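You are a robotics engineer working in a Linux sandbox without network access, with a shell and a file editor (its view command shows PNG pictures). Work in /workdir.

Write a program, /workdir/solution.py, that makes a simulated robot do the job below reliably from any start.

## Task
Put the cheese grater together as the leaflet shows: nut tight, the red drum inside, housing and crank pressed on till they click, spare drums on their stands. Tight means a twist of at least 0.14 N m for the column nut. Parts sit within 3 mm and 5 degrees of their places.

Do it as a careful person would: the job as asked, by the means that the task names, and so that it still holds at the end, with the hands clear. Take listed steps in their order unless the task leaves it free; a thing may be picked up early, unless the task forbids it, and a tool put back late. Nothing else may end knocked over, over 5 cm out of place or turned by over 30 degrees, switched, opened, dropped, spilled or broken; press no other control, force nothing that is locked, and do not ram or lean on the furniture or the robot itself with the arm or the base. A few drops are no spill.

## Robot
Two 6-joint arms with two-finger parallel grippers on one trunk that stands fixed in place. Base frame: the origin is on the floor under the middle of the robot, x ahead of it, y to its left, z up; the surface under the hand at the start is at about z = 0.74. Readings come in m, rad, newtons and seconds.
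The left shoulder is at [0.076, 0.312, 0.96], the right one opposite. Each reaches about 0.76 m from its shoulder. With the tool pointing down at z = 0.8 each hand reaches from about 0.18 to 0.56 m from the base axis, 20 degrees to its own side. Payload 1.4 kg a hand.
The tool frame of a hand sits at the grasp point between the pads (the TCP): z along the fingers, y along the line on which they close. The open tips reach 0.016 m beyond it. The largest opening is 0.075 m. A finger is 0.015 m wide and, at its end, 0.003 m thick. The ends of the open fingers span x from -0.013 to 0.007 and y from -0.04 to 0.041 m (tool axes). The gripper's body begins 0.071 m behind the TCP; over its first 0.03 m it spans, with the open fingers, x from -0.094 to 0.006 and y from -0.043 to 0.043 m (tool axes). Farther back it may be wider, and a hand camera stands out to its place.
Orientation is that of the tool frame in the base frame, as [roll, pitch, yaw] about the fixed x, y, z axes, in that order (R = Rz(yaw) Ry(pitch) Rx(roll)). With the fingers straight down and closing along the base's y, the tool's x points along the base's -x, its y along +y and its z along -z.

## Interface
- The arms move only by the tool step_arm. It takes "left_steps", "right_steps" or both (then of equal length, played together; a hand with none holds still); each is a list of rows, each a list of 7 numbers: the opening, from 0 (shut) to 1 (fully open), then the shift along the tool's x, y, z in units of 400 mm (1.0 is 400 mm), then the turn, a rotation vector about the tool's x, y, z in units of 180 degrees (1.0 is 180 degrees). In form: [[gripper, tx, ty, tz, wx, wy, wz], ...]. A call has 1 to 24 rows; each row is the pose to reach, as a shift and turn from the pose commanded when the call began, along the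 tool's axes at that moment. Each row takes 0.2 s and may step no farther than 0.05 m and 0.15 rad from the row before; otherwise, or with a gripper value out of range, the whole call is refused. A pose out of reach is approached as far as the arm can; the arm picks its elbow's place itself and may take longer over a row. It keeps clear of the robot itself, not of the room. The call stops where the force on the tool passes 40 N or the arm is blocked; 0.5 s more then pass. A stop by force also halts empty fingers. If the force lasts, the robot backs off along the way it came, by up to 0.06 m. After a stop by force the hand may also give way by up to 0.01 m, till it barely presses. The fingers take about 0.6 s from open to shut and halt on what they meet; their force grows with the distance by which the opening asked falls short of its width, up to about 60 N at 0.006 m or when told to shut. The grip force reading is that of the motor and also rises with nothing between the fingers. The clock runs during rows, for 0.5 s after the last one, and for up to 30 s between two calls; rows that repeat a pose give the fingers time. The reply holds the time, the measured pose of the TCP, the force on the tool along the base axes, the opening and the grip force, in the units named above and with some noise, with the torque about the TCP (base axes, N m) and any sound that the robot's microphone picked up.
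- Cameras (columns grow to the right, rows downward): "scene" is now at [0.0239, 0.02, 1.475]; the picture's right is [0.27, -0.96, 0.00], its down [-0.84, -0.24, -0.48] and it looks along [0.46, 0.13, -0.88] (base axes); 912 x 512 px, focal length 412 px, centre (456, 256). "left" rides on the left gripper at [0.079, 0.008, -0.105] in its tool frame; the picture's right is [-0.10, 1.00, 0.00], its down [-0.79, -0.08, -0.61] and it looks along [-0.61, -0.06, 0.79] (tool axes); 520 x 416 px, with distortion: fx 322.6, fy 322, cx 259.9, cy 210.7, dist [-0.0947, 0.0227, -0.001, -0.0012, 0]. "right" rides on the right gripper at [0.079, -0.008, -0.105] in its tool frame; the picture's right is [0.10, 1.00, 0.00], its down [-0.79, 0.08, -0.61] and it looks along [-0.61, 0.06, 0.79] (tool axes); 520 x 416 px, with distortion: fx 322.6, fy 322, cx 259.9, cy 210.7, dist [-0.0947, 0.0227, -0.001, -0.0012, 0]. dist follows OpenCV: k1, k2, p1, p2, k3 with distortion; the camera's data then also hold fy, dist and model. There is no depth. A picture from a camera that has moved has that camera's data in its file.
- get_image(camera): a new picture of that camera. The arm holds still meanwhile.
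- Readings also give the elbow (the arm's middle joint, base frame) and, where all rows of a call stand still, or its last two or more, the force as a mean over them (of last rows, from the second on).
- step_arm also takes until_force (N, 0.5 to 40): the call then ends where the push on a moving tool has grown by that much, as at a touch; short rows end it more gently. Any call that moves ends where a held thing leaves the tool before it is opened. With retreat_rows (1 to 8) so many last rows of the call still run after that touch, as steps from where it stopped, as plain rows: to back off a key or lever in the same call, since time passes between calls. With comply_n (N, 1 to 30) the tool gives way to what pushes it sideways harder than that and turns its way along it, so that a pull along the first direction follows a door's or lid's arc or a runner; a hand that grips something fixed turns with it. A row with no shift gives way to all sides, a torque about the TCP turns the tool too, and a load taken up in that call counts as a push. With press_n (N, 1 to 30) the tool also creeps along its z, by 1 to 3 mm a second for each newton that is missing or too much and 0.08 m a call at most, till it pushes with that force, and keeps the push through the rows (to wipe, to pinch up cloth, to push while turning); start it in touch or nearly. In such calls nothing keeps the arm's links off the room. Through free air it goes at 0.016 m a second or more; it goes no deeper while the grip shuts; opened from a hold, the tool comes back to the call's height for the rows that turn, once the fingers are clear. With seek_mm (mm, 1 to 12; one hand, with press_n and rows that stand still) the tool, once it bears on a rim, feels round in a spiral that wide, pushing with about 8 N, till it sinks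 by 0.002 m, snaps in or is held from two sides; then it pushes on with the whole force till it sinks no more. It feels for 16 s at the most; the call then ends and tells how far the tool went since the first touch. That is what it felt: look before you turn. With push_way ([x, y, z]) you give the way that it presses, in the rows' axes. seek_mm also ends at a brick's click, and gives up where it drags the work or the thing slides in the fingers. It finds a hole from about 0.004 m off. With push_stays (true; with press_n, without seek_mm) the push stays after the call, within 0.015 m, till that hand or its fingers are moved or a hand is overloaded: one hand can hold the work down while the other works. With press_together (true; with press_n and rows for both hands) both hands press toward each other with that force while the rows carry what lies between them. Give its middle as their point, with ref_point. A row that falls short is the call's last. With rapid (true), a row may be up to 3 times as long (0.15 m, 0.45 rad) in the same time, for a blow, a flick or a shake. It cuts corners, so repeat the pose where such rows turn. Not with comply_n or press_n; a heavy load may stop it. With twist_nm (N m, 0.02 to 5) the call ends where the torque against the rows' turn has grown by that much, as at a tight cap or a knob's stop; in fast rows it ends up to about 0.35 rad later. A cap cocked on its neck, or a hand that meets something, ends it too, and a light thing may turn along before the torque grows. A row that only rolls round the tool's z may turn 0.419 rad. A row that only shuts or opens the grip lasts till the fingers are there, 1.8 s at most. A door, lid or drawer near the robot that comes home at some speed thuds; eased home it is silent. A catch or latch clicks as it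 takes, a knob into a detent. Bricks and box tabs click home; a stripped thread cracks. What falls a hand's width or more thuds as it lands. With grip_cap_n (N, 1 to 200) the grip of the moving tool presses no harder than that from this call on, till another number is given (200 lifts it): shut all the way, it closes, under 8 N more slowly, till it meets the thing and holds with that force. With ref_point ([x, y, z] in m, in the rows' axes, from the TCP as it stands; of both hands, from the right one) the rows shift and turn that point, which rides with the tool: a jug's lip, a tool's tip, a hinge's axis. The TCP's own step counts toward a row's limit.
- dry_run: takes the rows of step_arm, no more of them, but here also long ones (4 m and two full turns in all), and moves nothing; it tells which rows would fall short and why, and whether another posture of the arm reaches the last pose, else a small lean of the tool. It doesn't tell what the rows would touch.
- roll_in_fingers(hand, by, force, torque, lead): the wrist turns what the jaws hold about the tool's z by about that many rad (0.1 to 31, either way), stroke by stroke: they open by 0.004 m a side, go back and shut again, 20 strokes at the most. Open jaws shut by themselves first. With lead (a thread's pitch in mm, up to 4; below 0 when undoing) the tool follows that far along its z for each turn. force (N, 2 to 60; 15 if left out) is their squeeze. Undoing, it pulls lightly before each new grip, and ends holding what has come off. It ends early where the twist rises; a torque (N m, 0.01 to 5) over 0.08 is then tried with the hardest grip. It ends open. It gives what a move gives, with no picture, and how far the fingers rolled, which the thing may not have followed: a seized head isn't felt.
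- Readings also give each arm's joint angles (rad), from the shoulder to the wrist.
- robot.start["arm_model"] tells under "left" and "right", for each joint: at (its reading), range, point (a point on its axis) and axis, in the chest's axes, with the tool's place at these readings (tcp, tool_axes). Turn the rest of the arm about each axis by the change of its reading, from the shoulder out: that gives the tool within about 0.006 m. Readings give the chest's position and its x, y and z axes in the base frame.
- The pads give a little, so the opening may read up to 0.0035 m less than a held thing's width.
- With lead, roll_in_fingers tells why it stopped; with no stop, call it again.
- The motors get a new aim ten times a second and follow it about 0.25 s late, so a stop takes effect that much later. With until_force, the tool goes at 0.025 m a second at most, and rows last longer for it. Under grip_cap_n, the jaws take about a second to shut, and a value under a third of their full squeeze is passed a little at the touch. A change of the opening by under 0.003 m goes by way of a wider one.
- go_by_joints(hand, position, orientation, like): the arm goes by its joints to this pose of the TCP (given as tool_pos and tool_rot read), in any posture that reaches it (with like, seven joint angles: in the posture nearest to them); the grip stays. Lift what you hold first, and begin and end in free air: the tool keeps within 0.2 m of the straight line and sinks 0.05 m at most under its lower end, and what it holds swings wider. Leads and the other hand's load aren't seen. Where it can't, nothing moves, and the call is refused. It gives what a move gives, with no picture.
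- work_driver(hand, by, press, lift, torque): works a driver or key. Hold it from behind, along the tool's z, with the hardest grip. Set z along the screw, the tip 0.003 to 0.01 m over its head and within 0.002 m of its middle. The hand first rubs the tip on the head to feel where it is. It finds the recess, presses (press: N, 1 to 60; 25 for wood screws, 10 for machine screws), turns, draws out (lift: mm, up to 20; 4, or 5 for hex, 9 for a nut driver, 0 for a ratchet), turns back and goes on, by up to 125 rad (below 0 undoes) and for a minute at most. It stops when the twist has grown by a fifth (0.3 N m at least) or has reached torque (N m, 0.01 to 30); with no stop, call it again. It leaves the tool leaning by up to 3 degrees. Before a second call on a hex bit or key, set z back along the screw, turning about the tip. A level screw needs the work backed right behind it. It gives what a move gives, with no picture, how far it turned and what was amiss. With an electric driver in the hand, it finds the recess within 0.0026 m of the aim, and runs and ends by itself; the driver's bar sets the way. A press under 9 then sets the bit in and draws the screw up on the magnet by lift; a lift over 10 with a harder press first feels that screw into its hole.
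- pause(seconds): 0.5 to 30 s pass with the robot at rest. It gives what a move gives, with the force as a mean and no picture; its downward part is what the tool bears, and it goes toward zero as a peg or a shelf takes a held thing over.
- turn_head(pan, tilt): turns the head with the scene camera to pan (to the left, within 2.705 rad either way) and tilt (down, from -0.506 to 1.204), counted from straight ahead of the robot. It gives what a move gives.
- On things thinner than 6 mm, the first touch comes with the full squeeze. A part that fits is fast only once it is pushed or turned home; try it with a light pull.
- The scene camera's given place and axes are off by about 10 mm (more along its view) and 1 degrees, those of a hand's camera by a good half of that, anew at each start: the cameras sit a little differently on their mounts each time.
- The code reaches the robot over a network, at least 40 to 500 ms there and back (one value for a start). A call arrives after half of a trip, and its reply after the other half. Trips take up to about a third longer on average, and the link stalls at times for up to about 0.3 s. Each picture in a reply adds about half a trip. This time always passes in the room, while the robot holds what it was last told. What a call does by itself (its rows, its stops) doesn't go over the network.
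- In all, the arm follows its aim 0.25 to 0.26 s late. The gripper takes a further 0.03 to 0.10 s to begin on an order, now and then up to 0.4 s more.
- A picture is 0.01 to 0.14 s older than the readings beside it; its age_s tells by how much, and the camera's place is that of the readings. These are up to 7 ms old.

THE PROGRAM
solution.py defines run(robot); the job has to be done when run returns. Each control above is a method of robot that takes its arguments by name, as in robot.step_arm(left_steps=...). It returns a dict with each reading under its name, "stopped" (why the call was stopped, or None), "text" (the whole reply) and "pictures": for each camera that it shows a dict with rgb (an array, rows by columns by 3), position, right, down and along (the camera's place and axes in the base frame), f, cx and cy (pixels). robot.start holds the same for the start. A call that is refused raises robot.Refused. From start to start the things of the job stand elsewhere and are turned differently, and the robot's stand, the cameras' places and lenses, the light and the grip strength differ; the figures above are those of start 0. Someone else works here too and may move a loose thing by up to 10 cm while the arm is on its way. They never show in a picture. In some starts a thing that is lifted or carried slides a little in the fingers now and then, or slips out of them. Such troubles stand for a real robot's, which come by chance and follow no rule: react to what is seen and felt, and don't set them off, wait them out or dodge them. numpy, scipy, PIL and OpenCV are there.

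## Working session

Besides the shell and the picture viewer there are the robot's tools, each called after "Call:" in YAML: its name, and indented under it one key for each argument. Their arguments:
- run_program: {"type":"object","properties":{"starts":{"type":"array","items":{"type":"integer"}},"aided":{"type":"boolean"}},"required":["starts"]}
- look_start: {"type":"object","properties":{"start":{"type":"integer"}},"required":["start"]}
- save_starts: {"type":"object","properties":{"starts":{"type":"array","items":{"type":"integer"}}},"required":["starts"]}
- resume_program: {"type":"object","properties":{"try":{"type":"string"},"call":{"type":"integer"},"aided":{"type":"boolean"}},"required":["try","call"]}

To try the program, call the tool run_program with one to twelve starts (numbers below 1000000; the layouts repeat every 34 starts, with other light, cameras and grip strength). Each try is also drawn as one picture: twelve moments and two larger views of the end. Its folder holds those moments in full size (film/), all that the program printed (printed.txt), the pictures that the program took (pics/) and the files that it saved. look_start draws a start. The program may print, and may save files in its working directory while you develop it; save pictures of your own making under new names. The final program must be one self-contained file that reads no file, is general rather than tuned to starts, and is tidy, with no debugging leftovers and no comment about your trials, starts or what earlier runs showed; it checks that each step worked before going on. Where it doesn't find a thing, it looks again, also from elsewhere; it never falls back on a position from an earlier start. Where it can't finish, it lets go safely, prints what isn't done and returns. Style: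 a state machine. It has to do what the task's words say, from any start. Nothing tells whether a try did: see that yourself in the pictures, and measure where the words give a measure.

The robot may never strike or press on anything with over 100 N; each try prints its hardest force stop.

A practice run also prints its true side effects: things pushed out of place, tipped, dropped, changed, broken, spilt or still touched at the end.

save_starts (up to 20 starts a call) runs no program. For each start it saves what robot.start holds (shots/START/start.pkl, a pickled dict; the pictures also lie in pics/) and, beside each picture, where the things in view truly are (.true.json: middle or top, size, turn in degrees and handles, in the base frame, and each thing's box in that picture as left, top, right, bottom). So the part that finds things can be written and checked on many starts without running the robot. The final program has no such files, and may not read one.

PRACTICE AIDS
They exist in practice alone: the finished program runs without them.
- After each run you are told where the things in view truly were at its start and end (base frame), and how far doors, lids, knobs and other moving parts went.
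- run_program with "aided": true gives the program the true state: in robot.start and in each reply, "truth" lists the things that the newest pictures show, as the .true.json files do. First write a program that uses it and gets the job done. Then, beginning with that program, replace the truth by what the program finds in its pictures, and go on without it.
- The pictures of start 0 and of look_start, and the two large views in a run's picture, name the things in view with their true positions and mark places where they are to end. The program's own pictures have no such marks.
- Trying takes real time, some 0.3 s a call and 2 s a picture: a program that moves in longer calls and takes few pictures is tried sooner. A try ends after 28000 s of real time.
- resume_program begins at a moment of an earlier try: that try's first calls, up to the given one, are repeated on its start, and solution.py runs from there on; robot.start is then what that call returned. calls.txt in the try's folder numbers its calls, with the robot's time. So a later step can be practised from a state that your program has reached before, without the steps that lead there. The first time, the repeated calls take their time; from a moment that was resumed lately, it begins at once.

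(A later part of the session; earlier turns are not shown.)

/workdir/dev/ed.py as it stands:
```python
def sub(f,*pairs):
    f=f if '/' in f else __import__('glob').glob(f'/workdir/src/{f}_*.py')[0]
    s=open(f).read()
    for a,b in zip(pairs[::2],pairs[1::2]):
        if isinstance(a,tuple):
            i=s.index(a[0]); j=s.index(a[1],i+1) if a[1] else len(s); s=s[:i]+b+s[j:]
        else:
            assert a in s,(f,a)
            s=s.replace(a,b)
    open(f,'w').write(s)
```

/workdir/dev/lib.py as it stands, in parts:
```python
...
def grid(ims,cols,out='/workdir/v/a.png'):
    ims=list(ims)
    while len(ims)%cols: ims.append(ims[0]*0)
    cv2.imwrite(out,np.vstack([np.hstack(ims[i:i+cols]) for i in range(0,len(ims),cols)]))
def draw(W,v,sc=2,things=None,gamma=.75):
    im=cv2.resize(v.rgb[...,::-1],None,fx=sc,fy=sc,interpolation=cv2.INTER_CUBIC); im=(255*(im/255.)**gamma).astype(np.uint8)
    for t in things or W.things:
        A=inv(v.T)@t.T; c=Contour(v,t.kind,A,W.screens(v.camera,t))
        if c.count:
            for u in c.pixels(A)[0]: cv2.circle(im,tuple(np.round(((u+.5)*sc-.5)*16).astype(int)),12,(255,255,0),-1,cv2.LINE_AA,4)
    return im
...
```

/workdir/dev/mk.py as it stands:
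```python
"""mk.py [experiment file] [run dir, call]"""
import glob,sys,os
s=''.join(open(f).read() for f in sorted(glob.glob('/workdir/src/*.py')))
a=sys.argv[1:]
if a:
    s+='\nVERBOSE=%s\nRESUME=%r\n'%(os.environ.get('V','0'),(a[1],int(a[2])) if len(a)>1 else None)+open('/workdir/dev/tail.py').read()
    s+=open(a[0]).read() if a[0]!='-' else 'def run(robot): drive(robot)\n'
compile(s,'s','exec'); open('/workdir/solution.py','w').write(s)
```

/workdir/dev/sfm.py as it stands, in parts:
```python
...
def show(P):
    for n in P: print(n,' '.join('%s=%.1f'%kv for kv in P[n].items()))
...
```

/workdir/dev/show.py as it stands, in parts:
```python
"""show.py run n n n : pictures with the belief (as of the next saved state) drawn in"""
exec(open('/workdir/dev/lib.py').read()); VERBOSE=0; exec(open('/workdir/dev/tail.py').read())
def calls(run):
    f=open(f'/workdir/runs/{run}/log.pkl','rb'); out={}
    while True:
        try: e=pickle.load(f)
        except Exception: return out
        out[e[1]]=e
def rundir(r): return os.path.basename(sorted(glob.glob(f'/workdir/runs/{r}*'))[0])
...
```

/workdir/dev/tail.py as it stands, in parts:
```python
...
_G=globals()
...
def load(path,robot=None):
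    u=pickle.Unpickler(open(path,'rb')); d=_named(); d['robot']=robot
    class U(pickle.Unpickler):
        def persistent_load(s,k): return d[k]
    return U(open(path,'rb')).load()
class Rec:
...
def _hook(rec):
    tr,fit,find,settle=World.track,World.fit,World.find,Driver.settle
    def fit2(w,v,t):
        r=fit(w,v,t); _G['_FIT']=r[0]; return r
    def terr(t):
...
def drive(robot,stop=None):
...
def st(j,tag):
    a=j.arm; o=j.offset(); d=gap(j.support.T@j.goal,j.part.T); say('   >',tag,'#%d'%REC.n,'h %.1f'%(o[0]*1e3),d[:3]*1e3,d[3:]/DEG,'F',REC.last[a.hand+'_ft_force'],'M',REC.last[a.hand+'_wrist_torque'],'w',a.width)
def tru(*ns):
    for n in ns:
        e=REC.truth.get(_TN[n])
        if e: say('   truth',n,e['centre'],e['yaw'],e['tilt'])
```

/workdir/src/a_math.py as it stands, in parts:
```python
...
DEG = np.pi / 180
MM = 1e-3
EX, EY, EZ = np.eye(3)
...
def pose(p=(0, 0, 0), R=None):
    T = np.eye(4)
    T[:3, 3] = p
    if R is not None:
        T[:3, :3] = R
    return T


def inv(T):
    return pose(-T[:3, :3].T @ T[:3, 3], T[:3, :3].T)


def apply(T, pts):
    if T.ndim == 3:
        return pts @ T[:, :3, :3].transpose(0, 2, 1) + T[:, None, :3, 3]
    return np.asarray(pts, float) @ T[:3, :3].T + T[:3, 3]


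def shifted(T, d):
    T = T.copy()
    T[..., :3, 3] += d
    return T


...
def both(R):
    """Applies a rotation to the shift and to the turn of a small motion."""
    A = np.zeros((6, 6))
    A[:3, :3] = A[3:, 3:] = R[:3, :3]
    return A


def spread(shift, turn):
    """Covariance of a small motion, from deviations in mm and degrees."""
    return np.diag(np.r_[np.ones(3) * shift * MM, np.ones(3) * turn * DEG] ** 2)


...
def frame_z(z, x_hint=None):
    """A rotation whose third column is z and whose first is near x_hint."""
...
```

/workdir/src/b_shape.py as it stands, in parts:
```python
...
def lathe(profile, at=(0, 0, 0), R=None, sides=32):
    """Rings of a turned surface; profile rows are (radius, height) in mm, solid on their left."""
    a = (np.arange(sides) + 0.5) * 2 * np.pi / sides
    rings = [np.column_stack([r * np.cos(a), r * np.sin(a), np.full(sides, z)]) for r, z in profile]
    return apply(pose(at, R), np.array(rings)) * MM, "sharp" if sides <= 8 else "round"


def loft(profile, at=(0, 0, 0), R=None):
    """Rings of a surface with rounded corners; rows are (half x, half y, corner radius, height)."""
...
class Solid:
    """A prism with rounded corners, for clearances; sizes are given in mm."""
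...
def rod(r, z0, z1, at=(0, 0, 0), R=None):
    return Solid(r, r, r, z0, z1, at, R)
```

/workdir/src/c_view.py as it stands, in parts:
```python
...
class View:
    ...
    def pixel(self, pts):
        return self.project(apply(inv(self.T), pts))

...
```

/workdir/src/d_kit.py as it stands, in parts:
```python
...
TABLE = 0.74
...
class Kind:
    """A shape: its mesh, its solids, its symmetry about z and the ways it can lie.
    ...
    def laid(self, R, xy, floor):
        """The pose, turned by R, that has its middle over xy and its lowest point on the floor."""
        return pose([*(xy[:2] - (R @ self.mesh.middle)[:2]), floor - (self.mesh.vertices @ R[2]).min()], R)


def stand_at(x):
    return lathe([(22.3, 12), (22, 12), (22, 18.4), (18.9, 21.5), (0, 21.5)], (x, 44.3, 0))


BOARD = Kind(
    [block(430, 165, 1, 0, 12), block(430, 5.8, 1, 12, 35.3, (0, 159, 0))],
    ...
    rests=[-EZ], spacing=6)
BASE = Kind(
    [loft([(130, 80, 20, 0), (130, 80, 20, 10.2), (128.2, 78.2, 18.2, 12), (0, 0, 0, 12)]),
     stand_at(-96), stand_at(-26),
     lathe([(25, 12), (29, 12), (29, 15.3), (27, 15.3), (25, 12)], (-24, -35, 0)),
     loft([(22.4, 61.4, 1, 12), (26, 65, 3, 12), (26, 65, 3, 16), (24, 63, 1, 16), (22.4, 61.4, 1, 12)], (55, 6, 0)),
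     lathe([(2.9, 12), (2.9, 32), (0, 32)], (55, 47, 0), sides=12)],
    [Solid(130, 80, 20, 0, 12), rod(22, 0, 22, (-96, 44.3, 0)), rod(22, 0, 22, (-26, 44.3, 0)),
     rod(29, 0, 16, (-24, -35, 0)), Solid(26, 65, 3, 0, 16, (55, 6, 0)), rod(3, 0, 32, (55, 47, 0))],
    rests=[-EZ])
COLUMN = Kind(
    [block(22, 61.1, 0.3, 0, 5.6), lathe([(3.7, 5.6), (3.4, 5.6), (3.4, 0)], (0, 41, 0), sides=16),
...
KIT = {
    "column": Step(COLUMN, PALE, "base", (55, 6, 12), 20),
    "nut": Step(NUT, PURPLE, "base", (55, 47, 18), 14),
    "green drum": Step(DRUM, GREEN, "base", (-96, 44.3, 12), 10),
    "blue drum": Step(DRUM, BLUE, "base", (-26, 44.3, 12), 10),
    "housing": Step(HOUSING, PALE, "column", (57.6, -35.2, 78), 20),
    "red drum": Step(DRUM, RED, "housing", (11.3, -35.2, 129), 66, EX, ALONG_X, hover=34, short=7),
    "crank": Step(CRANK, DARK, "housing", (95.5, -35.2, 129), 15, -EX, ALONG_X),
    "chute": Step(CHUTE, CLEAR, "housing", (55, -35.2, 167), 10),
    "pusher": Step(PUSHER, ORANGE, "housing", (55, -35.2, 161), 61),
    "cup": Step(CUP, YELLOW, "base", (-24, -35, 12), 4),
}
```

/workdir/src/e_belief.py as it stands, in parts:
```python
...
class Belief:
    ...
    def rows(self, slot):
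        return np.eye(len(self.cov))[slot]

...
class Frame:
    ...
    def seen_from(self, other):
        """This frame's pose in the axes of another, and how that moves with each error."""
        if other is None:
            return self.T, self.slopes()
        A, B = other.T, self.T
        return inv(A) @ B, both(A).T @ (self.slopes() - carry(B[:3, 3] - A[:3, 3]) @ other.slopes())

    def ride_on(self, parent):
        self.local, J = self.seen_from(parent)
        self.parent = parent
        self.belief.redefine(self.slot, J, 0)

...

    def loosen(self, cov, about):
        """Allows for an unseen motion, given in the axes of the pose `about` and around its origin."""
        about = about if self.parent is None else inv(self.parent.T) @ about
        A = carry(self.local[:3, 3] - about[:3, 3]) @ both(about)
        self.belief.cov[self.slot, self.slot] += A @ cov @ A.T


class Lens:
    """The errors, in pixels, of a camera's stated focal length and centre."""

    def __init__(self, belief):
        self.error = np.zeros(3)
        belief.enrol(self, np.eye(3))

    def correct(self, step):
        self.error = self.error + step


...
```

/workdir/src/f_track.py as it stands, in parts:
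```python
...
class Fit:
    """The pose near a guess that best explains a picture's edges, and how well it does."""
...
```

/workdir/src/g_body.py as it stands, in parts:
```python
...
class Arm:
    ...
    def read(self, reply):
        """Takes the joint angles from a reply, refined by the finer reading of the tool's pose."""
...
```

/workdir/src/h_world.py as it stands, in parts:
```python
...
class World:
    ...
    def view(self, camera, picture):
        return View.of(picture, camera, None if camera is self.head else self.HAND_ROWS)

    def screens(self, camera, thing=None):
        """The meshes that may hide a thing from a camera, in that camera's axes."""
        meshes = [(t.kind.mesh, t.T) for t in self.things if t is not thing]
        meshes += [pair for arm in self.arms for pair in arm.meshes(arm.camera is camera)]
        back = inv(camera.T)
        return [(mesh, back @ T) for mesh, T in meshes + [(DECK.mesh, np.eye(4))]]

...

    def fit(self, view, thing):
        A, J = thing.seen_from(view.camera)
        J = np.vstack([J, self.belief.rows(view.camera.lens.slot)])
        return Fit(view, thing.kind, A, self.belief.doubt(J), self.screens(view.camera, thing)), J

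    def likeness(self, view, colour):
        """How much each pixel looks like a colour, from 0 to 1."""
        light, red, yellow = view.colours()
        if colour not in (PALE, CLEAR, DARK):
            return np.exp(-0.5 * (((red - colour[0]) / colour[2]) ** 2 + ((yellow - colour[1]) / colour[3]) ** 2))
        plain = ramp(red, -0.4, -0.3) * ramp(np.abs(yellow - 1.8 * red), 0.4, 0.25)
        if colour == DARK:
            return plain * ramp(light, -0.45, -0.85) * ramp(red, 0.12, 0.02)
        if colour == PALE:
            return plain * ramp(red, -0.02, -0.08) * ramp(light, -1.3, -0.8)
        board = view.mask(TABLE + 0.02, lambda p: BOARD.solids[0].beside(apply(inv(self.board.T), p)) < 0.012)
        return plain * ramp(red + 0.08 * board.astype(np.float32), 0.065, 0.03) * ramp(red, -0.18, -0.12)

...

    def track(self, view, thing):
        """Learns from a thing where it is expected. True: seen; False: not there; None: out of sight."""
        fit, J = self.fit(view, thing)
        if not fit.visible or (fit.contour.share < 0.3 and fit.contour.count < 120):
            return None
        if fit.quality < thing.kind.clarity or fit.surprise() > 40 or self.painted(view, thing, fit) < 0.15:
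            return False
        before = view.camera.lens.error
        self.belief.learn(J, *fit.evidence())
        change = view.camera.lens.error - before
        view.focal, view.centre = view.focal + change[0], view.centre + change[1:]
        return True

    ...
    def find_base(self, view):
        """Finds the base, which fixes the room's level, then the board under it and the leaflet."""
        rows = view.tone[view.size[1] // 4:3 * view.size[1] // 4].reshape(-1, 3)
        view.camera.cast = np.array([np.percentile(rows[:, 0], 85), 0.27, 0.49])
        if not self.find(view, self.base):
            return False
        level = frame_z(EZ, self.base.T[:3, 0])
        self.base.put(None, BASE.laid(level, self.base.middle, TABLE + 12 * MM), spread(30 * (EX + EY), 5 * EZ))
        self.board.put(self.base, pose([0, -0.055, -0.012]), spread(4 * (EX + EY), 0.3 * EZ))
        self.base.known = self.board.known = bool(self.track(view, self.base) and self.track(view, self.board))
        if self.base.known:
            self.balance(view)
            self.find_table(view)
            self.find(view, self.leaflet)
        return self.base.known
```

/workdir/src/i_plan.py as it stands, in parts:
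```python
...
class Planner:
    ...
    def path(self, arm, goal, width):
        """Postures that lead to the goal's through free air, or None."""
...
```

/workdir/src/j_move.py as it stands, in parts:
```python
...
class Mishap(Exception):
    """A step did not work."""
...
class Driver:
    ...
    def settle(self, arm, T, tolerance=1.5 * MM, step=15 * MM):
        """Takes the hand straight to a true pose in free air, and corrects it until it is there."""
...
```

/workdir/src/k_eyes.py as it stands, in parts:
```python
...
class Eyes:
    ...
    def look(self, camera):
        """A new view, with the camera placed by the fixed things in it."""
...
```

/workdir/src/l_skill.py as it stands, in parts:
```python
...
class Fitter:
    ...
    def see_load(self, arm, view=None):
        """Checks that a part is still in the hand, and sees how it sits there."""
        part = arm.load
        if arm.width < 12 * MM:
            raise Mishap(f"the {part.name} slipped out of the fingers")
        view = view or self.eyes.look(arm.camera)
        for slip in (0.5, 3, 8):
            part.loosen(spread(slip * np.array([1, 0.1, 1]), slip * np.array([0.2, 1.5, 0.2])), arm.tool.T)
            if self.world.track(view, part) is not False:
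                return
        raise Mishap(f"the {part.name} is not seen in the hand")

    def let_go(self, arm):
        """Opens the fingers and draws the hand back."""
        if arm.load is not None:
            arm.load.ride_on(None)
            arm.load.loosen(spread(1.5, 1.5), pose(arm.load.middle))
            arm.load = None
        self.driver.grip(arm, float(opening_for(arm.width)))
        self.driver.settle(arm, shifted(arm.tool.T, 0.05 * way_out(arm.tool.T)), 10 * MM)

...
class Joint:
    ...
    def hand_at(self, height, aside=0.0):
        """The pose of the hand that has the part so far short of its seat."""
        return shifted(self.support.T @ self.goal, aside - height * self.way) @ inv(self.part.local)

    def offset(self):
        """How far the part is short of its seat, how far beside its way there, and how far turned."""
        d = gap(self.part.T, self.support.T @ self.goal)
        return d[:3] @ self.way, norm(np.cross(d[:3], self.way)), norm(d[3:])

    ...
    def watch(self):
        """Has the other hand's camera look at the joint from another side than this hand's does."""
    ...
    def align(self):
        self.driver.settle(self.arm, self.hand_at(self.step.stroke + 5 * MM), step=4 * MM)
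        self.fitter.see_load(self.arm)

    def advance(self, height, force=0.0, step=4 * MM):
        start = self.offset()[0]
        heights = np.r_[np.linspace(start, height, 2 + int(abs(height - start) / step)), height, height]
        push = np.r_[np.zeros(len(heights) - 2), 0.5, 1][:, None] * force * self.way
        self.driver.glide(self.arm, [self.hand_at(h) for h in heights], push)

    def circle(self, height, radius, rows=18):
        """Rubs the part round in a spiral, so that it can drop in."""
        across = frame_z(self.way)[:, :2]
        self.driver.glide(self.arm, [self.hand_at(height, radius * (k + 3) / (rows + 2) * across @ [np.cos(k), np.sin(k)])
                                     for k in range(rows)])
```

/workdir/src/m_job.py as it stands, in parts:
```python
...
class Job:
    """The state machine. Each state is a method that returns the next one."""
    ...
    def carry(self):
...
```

```bash
cd /workdir; R=$(ls -d runs/*|tail -1); cat $R/o.txt
```

```text
== #37 t=82 real=0 cpu=3 fit column
  #41 pic right
     column True q0.66 n476 s10 d[-0.8 -1.3 -1.2  0.7 -0.8 -0. ] err [-5.2  0.8  3.5] tilt 1.0/2
   > aligned #41 h 22.9 [ 0.1 -4.2 22.9] [-1.  -0.1 -0.4] F [-0.4, -0.3, -2.1] M [-0.01, -0.05, -0.06] w 0.0293
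  #43 pic left
     column True q0.51 n224 s24 d[ 1.4  1.5  0.3 -0.   0.7  0.7] err [-5.6  1.6  3.6] tilt 0.3/2
   > watched #43 h 23.0 [ 0.3 -2.3 23. ] [-0.2 -0.2 -0.2] F [0.0, 0.3, -1.1] M [-0.03, -0.05, -0.02] w 0.0293
   truth column [0.407, 0.055, 0.826] -90.0 2
   > straight (0, 0) #45 h 22.2 [ 1.  -0.1 22.2] [ 0.1 -0.9 -0.3] F [2.4, 3.3, 5.0] M [-0.01, -0.4, -0.06] w 0.0293
   >    circle 2 #48 h 22.5 [ 1.4  1.7 22.5] [ 0.7 -0.7 -0.2] F [-2.1, -1.7, 3.3] M [-0.03, -0.3, -0.02] w 0.0293
   >    circle 4 #51 h 22.3 [ 1.7  2.5 22.3] [ 0.3 -0.6  0.2] F [1.5, 3.6, 5.8] M [-0.04, -0.33, -0.01] w 0.0293
   >    circle 6 #54 h 22.5 [ 0.2  1.5 22.5] [ 0.3 -0.4  0.1] F [2.3, 2.7, 5.6] M [-0.05, -0.36, -0.08] w 0.0293
   > straight (0, 0) #56 h 22.6 [ 0.   0.8 22.6] [ 0.3 -0.5 -0.1] F [2.4, 3.3, 7.1] M [0.01, -0.42, 0.01] w 0.0293
   >    circle 2 #59 h 22.2 [ 1.2  1.3 22.2] [ 0.5 -0.5  0.1] F [-2.7, -2.8, 2.9] M [-0.05, -0.21, -0.08] w 0.0293
   >    circle 4 #62 h 22.2 [ 2.8  2.1 22.2] [ 0.7 -0.7  0.1] F [0.8, 3.1, 5.8] M [-0.03, -0.32, 0.0] w 0.0293
   >    circle 6 #65 h 22.2 [ 0.8  1.3 22.2] [ 0.3 -0.9 -0.1] F [1.5, 4.6, 7.2] M [-0.02, -0.42, -0.04] w 0.0293
   > straight (1.5, 0) #67 h 22.4 [ 0.6  1.5 22.4] [ 0.6 -0.3  0. ] F [0.7, 2.2, 6.3] M [-0.02, -0.28, -0.04] w 0.0293
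   >    circle 2 #70 h 22.5 [-0.  -0.5 22.5] [ 0.1 -0.3 -0.1] F [0.4, 1.9, 5.0] M [-0.01, -0.38, -0.02] w 0.0293
   >    circle 4 #73 h 22.0 [ 1.1 -0.1 22. ] [ 0.2 -0.6 -0.1] F [2.0, 2.7, 5.4] M [-0.04, -0.34, -0.05] w 0.0293
   >    circle 6 #76 h 21.9 [ 1.4 -0.  21.9] [ 0.2 -0.6  0.1] F [2.2, 3.3, 6.3] M [-0.05, -0.41, -0.02] w 0.0293
   > straight (0, -1.5) #78 h 22.3 [ 0.8  1.3 22.3] [ 0.5 -0.4  0.1] F [1.4, 2.9, 6.2] M [-0.08, -0.36, -0.04] w 0.0293
   >    circle 2 #81 h 22.3 [ 0.5  0.1 22.3] [ 0.3 -0.5 -0.2] F [-0.1, 1.6, 4.7] M [-0.07, -0.31, -0.01] w 0.0293
   >    circle 4 #84 h 22.0 [ 1.6  0.9 22. ] [ 0.4 -0.7 -0.1] F [1.0, 2.7, 5.7] M [-0.03, -0.3, -0.02] w 0.0293
   >    circle 6 #87 h 22.1 [ 1.9  1.  22.1] [ 0.3 -0.7 -0. ] F [2.4, 3.7, 6.9] M [-0.04, -0.43, -0.04] w 0.0293
   > straight (-2.5, 0) #89 h 22.1 [ 0.9  0.9 22.1] [ 0.2 -0.6 -0.1] F [2.1, 3.2, 6.1] M [-0.03, -0.4, -0.02] w 0.0293
   >    circle 2 #92 h 22.2 [ 2.2  1.7 22.2] [ 0.4 -0.6 -0.1] F [1.4, 2.0, 5.0] M [-0.06, -0.36, 0.0] w 0.0293
   >    circle 4 #95 h 22.2 [ 1.2  0.2 22.2] [ 0.2 -0.5 -0.1] F [1.0, 1.9, 6.6] M [-0.07, -0.35, -0.03] w 0.0293
   >    circle 6 #98 h 21.8 [ 2.4  0.4 21.8] [ 0.1 -0.7 -0.1] F [2.0, 2.5, 5.9] M [-0.06, -0.42, -0.04] w 0.0293
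   > straight (0, 3) #100 h 22.0 [ 0.6  0.7 22. ] [ 0.2 -0.5  0.1] F [1.5, 1.1, 5.0] M [-0.01, -0.31, -0.03] w 0.0293
   >    circle 2 #103 h 22.3 [ 0.8  1.8 22.3] [ 0.6 -0.3  0. ] F [1.3, 2.9, 7.1] M [-0.1, -0.4, -0.06] w 0.0293
   >    circle 4 #106 h 22.1 [ 1.1  0.9 22.1] [ 0.5 -0.4 -0. ] F [1.5, 4.1, 6.8] M [-0.03, -0.44, -0.02] w 0.0293
   >    circle 6 #109 h 8.6 [-0.9 -2.4  8.6] [-0.3  0.1  0.1] F [0.2, 0.3, 0.5] M [-0.05, 0.02, -0.03] w 0.0293
   > in #110 h 4.9 [ 0.5 -2.   4.9] [-0.5 -0.2  0. ] F [4.8, 4.0, 5.7] M [-0.13, 0.18, 0.04] w 0.0293
   > in #112 h 4.9 [ 0.  -1.4  4.9] [-0.1 -0.   0.1] F [3.1, 3.9, 6.1] M [-0.15, 0.1, 0.02] w 0.0293
  #113 pic right
     column True q0.62 n472 s8 d[-0.7 -0.4 -1.8  0.7 -0.6 -0.2] err [-6.2  0.1  2.6] tilt 0.8/2
  #114 pic left
     column True q0.49 n209 s6 d[ 1.8  0.9 -0.4  0.1  0.6  0.9] err [-6.2  1.   2.4] tilt 0.4/2
   > seen #114 h 5.8 [ 1.1 -1.4  5.8] [ 0.3 -0.2 -0.2] F [3.1, 3.9, 6.1] M [-0.15, 0.1, 0.02] w 0.0293
   truth column [0.408, 0.056, 0.81] -90.0 2
  #117 pic right
     column True q0.79 n500 s8 d[ 0.8 -3.1  3.7  0.8  0.9  0.4] err [-6.7  0.7 -0.1] tilt 0.7/0
   > left #117 h 2.3 [ 0.2 -1.2  2.3] [-0.5  0.5  0.2] F [-0.5, 0.3, -1.7] M [0.02, -0.02, -0.05] w 0.0513
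== #117 t=269 real=473 cpu=6 choose column
== #117 t=269 real=473 cpu=6 locate nut
  #118 pic scene
     nut True q0.95 n16 s2 d[ 0.  -0.1  0.2 -0.   0.  -0.2] err [-6.7 -0.6 -1.8] tilt 0.1/0
     cup False q0.44 n35 s6 d[-0.2 -0.3 -0.1 -0.1 -0.8 -0.6] err [-12.1   4.2  -3.1] tilt 0.9/0
     find cup True 0.75 err [  24.2 -830.2  -11.4] tilt 88.1/0
== #118 t=269 real=476 cpu=7 inspect nut
  #121 pic left
     nut True q0.90 n62 s0 d[-0.1 -0.1  0.6 -0.1 -0.4 -0.1] err [-7.  -1.3 -3.4] tilt 1.3/0
     find nut True 1.31 err [-7.  -1.3 -3.4] tilt 1.3/0
== #121 t=278 real=484 cpu=8 plan nut
== #121 t=278 real=484 cpu=9 pick nut
  #123 pic left
     nut True q0.86 n69 s2 d[-1.5  0.  -0.8  0.8 -0.9  0.5] err [-8.4 -1.  -2.9] tilt 0.5/0
  #127 pic left
     nut True q0.86 n80 s4 d[ 0.2 -1.  -2.7  1.2 -0.8  1.4] err [-8.3  0.8 -1.2] tilt 0.8/0
== #127 t=288 real=498 cpu=9 carry nut
  #129 pic left
     nut True q0.89 n79 s9 d[ 0.   0.2 -0.4 -1.2 -0.5 -0.7] err [-7.7  1.7 -1. ] tilt 0.9/1
== #129 t=293 real=508 cpu=10 fit nut
```

```bash
cd /workdir; cat > /tmp/e.py <<'E'
import sys; sys.path.insert(0,'dev')
from ed import sub
sub('e',("    def loosen(self, cov, about):","class Lens"),'''    def slack(self, cov, about):
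        """What an unseen motion, given in the axes of the pose `about` and around its origin, adds to the doubt."""
        about = about if self.parent is None else inv(self.parent.T) @ about
        A = carry(self.local[:3, 3] - about[:3, 3]) @ both(about)
        return A @ cov @ A.T

    def loosen(self, cov, about):
        self.belief.cov[self.slot, self.slot] += self.slack(cov, about)


''')
sub('h',("    def fit(self, view, thing):","    def likeness"),'''    def fit(self, view, thing, slack):
        A, J = thing.seen_from(view.camera)
        J = np.vstack([J, self.belief.rows(view.camera.lens.slot)])
        doubt = self.belief.doubt(J) + J[:, thing.slot] @ slack @ J[:, thing.slot].T
        return Fit(view, thing.kind, A, doubt, self.screens(view.camera, thing)), J

''',
("    def track(self, view, thing):","        if not fit.visible"),'''    def track(self, view, thing, motions=(), about=None):
        """Learns from a thing where it is expected, or where one of some unseen motions has taken it.

        True: seen; False: not there; None: out of sight.
        """
        slack = spread(0, 0)
        fit, J = self.fit(view, thing, slack)
        for wider in (thing.slack(motion, about) for motion in motions):
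            other = self.fit(view, thing, wider)[0]
            if other.quality > fit.quality + 0.025:
                fit, slack = other, wider
''',
"        before = view.camera.lens.error\n","        before = view.camera.lens.error\n        self.belief.cov[thing.slot, thing.slot] += slack\n        thing.sighting = fit.quality\n")
sub('l',("        view = view or self.eyes.look(arm.camera)","    def let_go"),'''        slips = [spread(slip * np.array([1, 0.1, 1]), slip * np.array([0.3, 1.2, 0.3])) for slip in (0.5, 3, 8)]
        part.loosen(slips[0], arm.tool.T)
        if self.world.track(view or self.eyes.look(arm.camera), part, slips[1:], arm.tool.T) is False:
            raise Mishap(f"the {part.name} is not seen in the hand")

''')
sub('d',("def stand_at","BOARD = "),'''def stand_at(x):
    return lathe([(22.3, 14), (22, 14), (22, 20.4), (18.9, 23.5), (0, 23.5)], (x, 44.3, 0))


''',("BASE = Kind(","COLUMN = "),'''BASE = Kind(
    [loft([(130, 80, 20, 2), (130, 80, 20, 12.2), (128.2, 78.2, 18.2, 14), (0, 0, 0, 14)]),
     stand_at(-96), stand_at(-26),
     lathe([(25, 14), (29, 14), (29, 17.3), (27, 17.3), (25, 14)], (-24, -35, 0)),
     loft([(22.4, 61.4, 1, 14), (26, 65, 3, 14), (26, 65, 3, 18), (24, 63, 1, 18), (22.4, 61.4, 1, 14)], (55, 6, 0)),
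     lathe([(2.9, 14), (2.9, 32), (0, 32)], (55, 47, 0), sides=12)],
    [Solid(130, 80, 20, 0, 14), rod(22, 0, 24, (-96, 44.3, 0)), rod(22, 0, 24, (-26, 44.3, 0)),
     rod(29, 0, 18, (-24, -35, 0)), Solid(26, 65, 3, 0, 18, (55, 6, 0)), rod(3, 0, 32, (55, 47, 0))],
    rests=[-EZ])
''',"(55, 6, 12), 20)","(55, 6, 14), 18)","(55, 47, 18), 14)","(55, 47, 20), 12)","44.3, 12)","44.3, 14)","-35.2, 78)","-35.2, 80)","-35.2, 129)","-35.2, 131)","-35.2, 167)","-35.2, 169)","-35.2, 161)","-35.2, 163)","(-24, -35, 12)","(-24, -35, 14)")
sub('h',"BASE.laid(level, self.base.middle, TABLE + 12 * MM)","BASE.laid(level, self.base.middle, TABLE + 14 * MM)")
sub('/workdir/dev/tail.py',"    def fit2(w,v,t):\n        r=fit(w,v,t); _G['_FIT']=r[0]; return r","    def fit2(w,v,t,sl):\n        r=fit(w,v,t,sl)\n        if not sl.any() or r[0].quality>_G['_FIT'].quality+.025: _G['_FIT']=r[0]\n        return r")
E
python3 /tmp/e.py; cat >> dev/show.py <<'E'
def at(run,n,after=False):
    run=rundir(run); L=_LC.setdefault(run,None) or _LC.__setitem__(run,calls(run)) or _LC[run]
    W=load(f'/workdir/runs/{run}/{"a" if after else "w"}{n:03d}.pkl'); c=L[n][2]['camera']; cam={x.name:x for x in [W.head]+[a.camera for a in W.arms]}[c]
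    tr=L[n][3].get('truth') or []; tr=tr['things'] if isinstance(tr,dict) else tr
    return W,W.view(cam,L[n][3]['pictures'][c]),{t['name']:t for t in tr}
_LC={}
def zoom(W,v,p,r=60,sc=6,things=None,gamma=.6):
    im=draw(W,v,sc,things,gamma); im=cv2.copyMakeBorder(im,r*sc,r*sc,r*sc,r*sc,0); u=np.clip(v.pixel(p),0,v.size-1).astype(int)*sc
    return im[u[1]:u[1]+2*r*sc,u[0]:u[0]+2*r*sc]
E
cat > /tmp/a.py <<'E'
exec(open('dev/show.py').read())
ims=[]
for n in (41,43,113):
    W,v,T=at('013',n); a=W.arms[1]; p=a.load
    for s in (0.5,3,8):
        f,J=W.fit(v,p,p.slack(spread(s*np.array([1,.1,1]),s*np.array([.3,1.2,.3])),a.tool.T)); print(n,s,'%.2f'%f.quality,f.step[:3]*1e3,f.step[3:6]/DEG,(apply(v.T@f.A,p.kind.mesh.middle)-T['grater column']['centre'])*1e3)
for r,n in (('010',23),('010',12),('010',14)):
    W,v,T=at(r,n); W.base.local=shifted(W.base.local,-2*MM*EZ); W.track(v,W.base); ims.append(zoom(W,v,apply(W.base.T,[.055,.047,.02]),50,5,[W.base]))
for n in (121,127,129):
    W,v,T=at('013',n,True); ims.append(zoom(W,v,W.parts['nut'].middle,50,5,[W.parts['nut']]))
grid(ims,3)
E
python3 /tmp/a.py
```

```text
41 0.5 0.66 [-0.8 -1.3 -1.2] [ 0.7 -0.8 -0.1] [-4.7  0.9  3.5]
41 3 0.84 [ 0.3 -2.4  4.7] [-1.9  0.2  0.2] [-5.2  2.6 -1.4]
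41 8 0.84 [ 0.3 -2.4  4.7] [-1.9  0.2  0.2] [-5.2  2.6 -1.4]
43 0.5 0.53 [ 2.2 -0.1 -1.8] [0.5 1.3 2.1] [-6.7  1.8  2.9]
43 3 0.79 [ 6.2 -4.7 -1.7] [1.4 1.4 2.7] [-8.   2.1 -3. ]
43 8 0.79 [ 6.2 -4.7 -1.8] [1.4 1.4 2.7] [-8.   2.1 -3. ]
113 0.5 0.64 [-0.7 -0.5 -1.8] [ 0.7 -0.5 -0.2] [-6.3  0.3  2.4]
113 3 0.83 [ 0.6 -1.8  4.7] [-1.5  0.6  0.1] [-7.   2.4 -3. ]
113 8 0.83 [ 0.6 -1.8  4.7] [-1.5  0.6  0.1] [-7.   2.4 -3. ]
```

View /workdir/v/a.png

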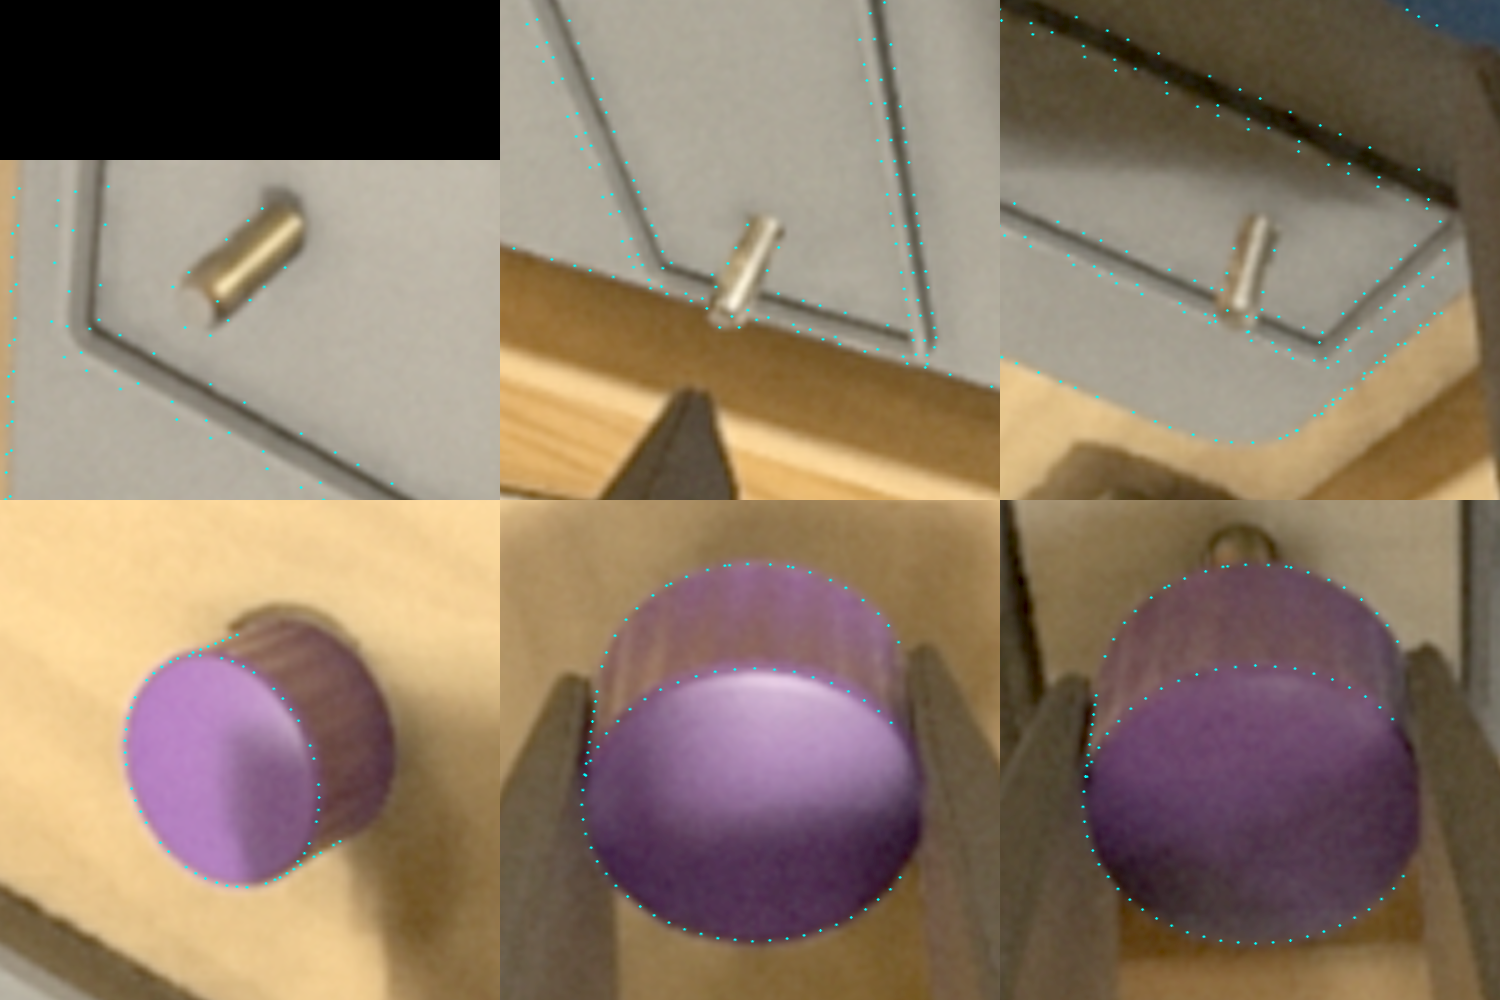

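```bash
cd /workdir; cat > /tmp/e.py <<'E'
import sys; sys.path.insert(0,'dev')
from ed import sub
sub('j',"        arm.droop = np.clip(0.6 * arm.droop + 0.4 * np.where(moved, lag - self.FRICTION * arm.lead, stuck), -0.03, 0.03)\n",
"""        seen = np.clip(np.where(moved, lag - self.FRICTION * arm.lead, stuck), -0.03, 0.03)
        arm.droop = arm.droop + self.LEARNING * (seen - arm.droop)
""","    STIFFNESS =","    LEARNING = np.array([0.05, 0.4, 0.35, 0.25, 0.15, 0.1])\n    STIFFNESS =",
"np.clip(arm.lead + (target - q) / 0.002, -1, 1)","np.clip(0.5 * arm.lead + (target - q) / 0.002, -1, 1)")
sub('h',"meshes = [(t.kind.mesh, t.T) for t in self.things if t is not thing]","meshes = [(t.kind.mesh, shifted(t.T, -3 * MM * EZ * (t is self.board))) for t in self.things if t is not thing]")
sub('d',"(13.9, 16.1), (0, 16.1)]","(13.9, 16.1), (0, 18)]")
sub('l',("    def circle(self",None),'''    def enter(self):
        """Dabs the part at the place where it should go in, and then around it, until it does."""
        stroke, across = self.step.stroke, frame_z(self.way)[:, :2]
        for k in range(20):
            aside = 0.55 * MM * np.sqrt(max(k - 3, 0)) * across @ [np.cos(2.4 * k), np.sin(2.4 * k)]
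            self.driver.settle(self.arm, self.hand_at(stroke + 4 * MM, aside), step=5 * MM)
            if k % 2 == 0:
                self.fitter.see_load(self.arm)
            if k % 6 == 2:
                self.watch()
            st(self,'up')
            self.advance(stroke - 10 * MM, aside=aside, step=3 * MM)
            st(self,'dab')
            if self.offset()[0] < stroke - 5 * MM:
                return
        raise Mishap(f"the {self.part.name} does not go in")
''',"def advance(self, height, force=0.0, step=4 * MM):","def advance(self, height, force=0.0, step=4 * MM, aside=0.0):","self.hand_at(h) for h","self.hand_at(h, aside) for h")
E
python3 /tmp/e.py; cat > dev/e3.py <<'E'
def fit(self):
    j=self.joint; o=self.world.other(j.arm); p=self.part
    def both_():
        self.fitter.see_load(j.arm); self.fitter.see_load(j.arm,self.eyes.look(o.camera)); st(j,'seen'); tru(p.name)
    if p.name=='column':
        j.enter(); j.enter(); j.enter()
        j.advance(0,3); st(j,'in'); self.fitter.see_load(j.arm); st(j,'seen'); tru(p.name)
        self.fitter.let_go(j.arm); self.world.track(self.eyes.look(j.arm.camera),p,[spread(3,3)],pose(p.middle)); st(j,'left'); tru(p.name)
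        p.ride_on(j.support); p.seated=True
        return self.choose
    j.align(); st(j,'aligned'); j.watch(); st(j,'watched'); tru('nut')
    for k in range(3):
        j.align(); st(j,'aligned'); j.advance(3*MM,step=3*MM); st(j,'dab'); both_()
    return self.fit2
def fit2(self): pass
Job.fit=fit; Job.fit2=fit2
def run(robot): drive(robot)
E
V=0 python3 dev/mk.py dev/e3.py; (for i in $(seq 12); do sleep 20; top -bn1 | sed -n '8,11p'; done > /tmp/top.txt 2>&1 &)
```

```text
(no output)
```

Call:
run_program:
  starts: [3,10,20,29]
  aided: true

```text
start 3: the program ran to its end; ended at 188 s after 115 calls; force stops 0; side effects: gr column is still touched; picture: runs/014_start3/film.png
truly, at the start (base frame, m): grater column middle [0.285, -0.411, 0.795], turned -93.0 degrees; coarse drum middle [0.307, 0.232, 0.784], turned 26.0 degrees; fine drum middle [0.298, 0.379, 0.802], turned -46.0 degrees; medium drum middle [0.489, 0.251, 0.802], turned 16.0 degrees; feed chute middle [0.454, -0.257, 0.779], turned 64.0 degrees; food pusher middle [0.262, 0.079, 0.793], turned -164.0 degrees; catch cup middle [0.446, 0.432, 0.778], turned -72.0 degrees; column nut middle [0.303, -0.006, 0.761], turned 135.0 degrees; grater housing middle [0.438, -0.376, 0.801], turned -4.0 degrees; grater crank middle [0.3, -0.216, 0.763], turned 0.0 degrees; grater board middle [0.397, 0.012, 0.759], turned -90.0 degrees; grater base middle [0.452, 0.012, 0.768], turned -90.0 degrees; green napkin middle [0.349, 0.683, 0.76], its own corners [[0.371, 0.668, 0.74], [0.333, 0.563, 0.741], [0.396, 0.643, 0.751], [0.332, 0.827, 0.741]], 18% lying open; red striped towel middle [0.605, 0.632, 0.759], its own corners [[0.579, 0.719, 0.753], [0.514, 0.599, 0.741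], [0.592, 0.523, 0.742], [0.778, 0.672, 0.742]], 31% lying open; grater leaflet middle [0.687, 0.044, 0.873], turned -87.0 degrees
truly, at the end (base frame, m): grater column middle [0.456, -0.043, 0.828], turned -90.0 degrees; coarse drum middle [0.307, 0.232, 0.784], turned 1.0 degrees; fine drum middle [0.298, 0.379, 0.802], turned -46.0 degrees; medium drum middle [0.489, 0.251, 0.802], turned 16.0 degrees; feed chute middle [0.461, -0.147, 0.779], turned 169.0 degrees; food pusher middle [0.262, 0.079, 0.793], turned -163.0 degrees; catch cup middle [0.446, 0.432, 0.778], turned -71.0 degrees; column nut middle [0.303, -0.006, 0.761], turned 135.0 degrees; grater housing middle [0.531, -0.053, 0.803], turned -17.0 degrees; grater crank middle [0.3, -0.216, 0.763], turned 0.0 degrees; grater base middle [0.452, 0.013, 0.768], turned -90.0 degrees; grater board middle [0.397, 0.012, 0.759], turned -90.0 degrees; grater leaflet middle [0.687, 0.044, 0.873], turned -87.0 degrees
Traceback (most recent call last):
  File "solution.py", line 1993, in drive
    state=job.step(state) if hasattr(job,'step') else state()
                                                      ~~~~~^^
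  File "solution.py", line 2007, in fit
    j.enter(); j.enter(); j.enter()
    ~~~~~~~^^
  File "solution.py", line 1844, in enter
    raise Mishap(f"the {self.part.name} does not go in")
<run_path>.Mishap: the column does not go in

start 10: the program ran to its end; ended at 188 s after 94 calls; force stops 0; side effects: gr nut is still touched; picture: runs/014_start10/film.png
truly, at the start (base frame, m): grater column middle [0.426, -0.202, 0.795], turned 104.0 degrees; coarse drum middle [0.307, 0.232, 0.784], turned 72.0 degrees; fine drum middle [0.408, 0.254, 0.802], turned 11.0 degrees; medium drum middle [0.507, 0.294, 0.802], turned -48.0 degrees; feed chute middle [0.234, -0.093, 0.779], turned 25.0 degrees; food pusher middle [0.294, 0.345, 0.793], turned 144.0 degrees; catch cup middle [0.394, 0.426, 0.778], turned -131.0 degrees; column nut middle [0.339, 0.052, 0.761], turned 161.0 degrees; grater housing middle [0.469, -0.362, 0.801], turned 23.0 degrees; grater crank middle [0.3, -0.216, 0.763], turned 0.0 degrees; grater board middle [0.397, 0.012, 0.759], turned -90.0 degrees; grater base middle [0.452, 0.012, 0.768], turned -90.0 degrees; grater leaflet middle [0.686, 0.046, 0.873], turned -93.0 degrees
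truly, at the end (base frame, m): grater column middle [0.381, -0.042, 0.814], turned 89.0 degrees; coarse drum middle [0.307, 0.232, 0.784], turned 4.0 degrees; fine drum middle [0.408, 0.254, 0.802], turned 11.0 degrees; medium drum middle [0.507, 0.294, 0.802], turned -48.0 degrees; feed chute middle [0.234, -0.093, 0.779], turned 25.0 degrees; food pusher middle [0.294, 0.345, 0.793], turned 144.0 degrees; catch cup middle [0.394, 0.426, 0.778], turned -131.0 degrees; column nut middle [0.501, -0.043, 0.793], turned -47.0 degrees; grater housing middle [0.469, -0.362, 0.801], turned 23.0 degrees; grater crank middle [0.3, -0.216, 0.763], turned 0.0 degrees; grater base middle [0.451, 0.012, 0.768], turned -90.0 degrees; grater board middle [0.397, 0.012, 0.759], turned -90.0 degrees; grater leaflet middle [0.686, 0.046, 0.873], turned -93.0 degrees

start 20: the program ran to its end; ended at 144 s after 84 calls; force stops 0; side effects: gr nut is still touched; picture: runs/014_start20/film.png
truly, at the start (base frame, m): grater column middle [0.426, -0.228, 0.795], turned -104.0 degrees; coarse drum middle [0.307, 0.182, 0.784], turned 81.0 degrees; fine drum middle [0.513, 0.165, 0.802], turned 136.0 degrees; medium drum middle [0.52, 0.291, 0.802], turned 96.0 degrees; feed chute middle [0.304, -0.057, 0.779], turned -156.0 degrees; food pusher middle [0.264, 0.385, 0.793], turned -52.0 degrees; catch cup middle [0.349, 0.332, 0.778], turned -74.0 degrees; column nut middle [0.453, -0.415, 0.761], turned 82.0 degrees; grater housing middle [0.258, -0.374, 0.801], turned 54.0 degrees; grater crank middle [0.3, -0.266, 0.763], turned 0.0 degrees; grater board middle [0.397, -0.038, 0.759], turned -90.0 degrees; grater base middle [0.452, -0.038,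 0.768], turned -90.0 degrees; green napkin middle [0.349, 0.633, 0.76], its own corners [[0.371, 0.618, 0.74], [0.333, 0.513, 0.741], [0.396, 0.593, 0.751], [0.332, 0.777, 0.741]], 18% lying open; grater leaflet middle [0.714, -0.066, 0.873], turned -96.0 degrees; red striped towel middle [0.605, 0.582, 0.759], its own corners [[0.579, 0.669, 0.753], [0.514, 0.549, 0.741], [0.592, 0.473, 0.742], [0.778, 0.622, 0.742]], 31% lying open
truly, at the end (base frame, m): grater column middle [0.459, -0.093, 0.809], turned -90.0 degrees; coarse drum middle [0.307, 0.182, 0.784], turned 3.0 degrees; fine drum middle [0.513, 0.165, 0.802], turned 136.0 degrees; medium drum middle [0.52, 0.291, 0.802], turned 96.0 degrees; feed chute middle [0.304, -0.057, 0.779], turned -156.0 degrees; food pusher middle [0.264, 0.385, 0.793], turned -52.0 degrees; catch cup middle [0.349, 0.332, 0.778], turned -74.0 degrees; column nut middle [0.499, -0.093, 0.787], turned 3.0 degrees; grater housing middle [0.258, -0.374, 0.801], turned 54.0 degrees; grater crank middle [0.3, -0.266, 0.763], turned 0.0 degrees; grater base middle [0.452, -0.038, 0.768], turned -90.0 degrees; grater board middle [0.397, -0.038, 0.759], turned -90.0 degrees; grater leaflet middle [0.714, -0.066, 0.873], turned -96.0 degrees

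start 29: the program ran to its end; ended at 178 s after 106 calls; force stops 0; side effects: none; picture: runs/014_start29/film.png
truly, at the start (base frame, m): grater column middle [0.558, -0.183, 0.795], turned -90.0 degrees; coarse drum middle [0.407, 0.232, 0.784], turned 61.0 degrees; fine drum middle [0.412, 0.051, 0.802], turned 115.0 degrees; medium drum middle [0.524, 0.478, 0.79], turned -65.0 degrees; feed chute middle [0.503, -0.319, 0.779], turned -104.0 degrees; food pusher middle [0.393, 0.428, 0.793], turned 120.0 degrees; catch cup middle [0.598, 0.279, 0.778], turned -96.0 degrees; column nut middle [0.487, -0.397, 0.761], turned -167.0 degrees; grater housing middle [0.582, -0.296, 0.801], turned -90.0 degrees; grater crank middle [0.399, -0.216, 0.763], turned 0.0 degrees; grater board middle [0.497, 0.012, 0.759], turned -90.0 degrees; grater base middle [0.552, 0.012, 0.768], turned -90.0 degrees; green napkin middle [0.45, 0.683, 0.76], its own corners [[0.471, 0.668, 0.74], [0.433, 0.562, 0.741], [0.496, 0.643, 0.751], [0.432, 0.826, 0.741]], 18% lying open
truly, at the end (base frame, m): grater column middle [0.558, -0.044, 0.809], turned -90.0 degrees; coarse drum middle [0.407, 0.232, 0.784], turned 2.0 degrees; fine drum middle [0.412, 0.051, 0.802], turned 115.0 degrees; medium drum middle [0.524, 0.478, 0.79], turned -65.0 degrees; feed chute middle [0.503, -0.319, 0.779], turned -104.0 degrees; food pusher middle [0.393, 0.428, 0.793], turned 120.0 degrees; catch cup middle [0.598, 0.279, 0.778], turned -96.0 degrees; column nut middle [0.487, -0.397, 0.761], turned -167.0 degrees; grater housing middle [0.582, -0.296, 0.801], turned -90.0 degrees; grater crank middle [0.399, -0.216, 0.763], turned 0.0 degrees; green napkin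 middle [0.45, 0.683, 0.76], its own corners [[0.471, 0.668, 0.74], [0.433, 0.562, 0.741], [0.496, 0.643, 0.751], [0.432, 0.826, 0.741]], 18% lying open; grater board middle [0.497, 0.012, 0.759], turned -90.0 degrees; grater base middle [0.552, 0.012, 0.768], turned -90.0 degrees
Traceback (most recent call last):
  File "solution.py", line 1993, in drive
    state=job.step(state) if hasattr(job,'step') else state()
                                                      ~~~~~^^
  File "solution.py", line 1903, in pick
    self.fitter.rest(self.world.other(self.transfer.arm))
                                      ^^^^^^^^^^^^^^^^^
AttributeError: 'NoneType' object has no attribute 'arm'
```

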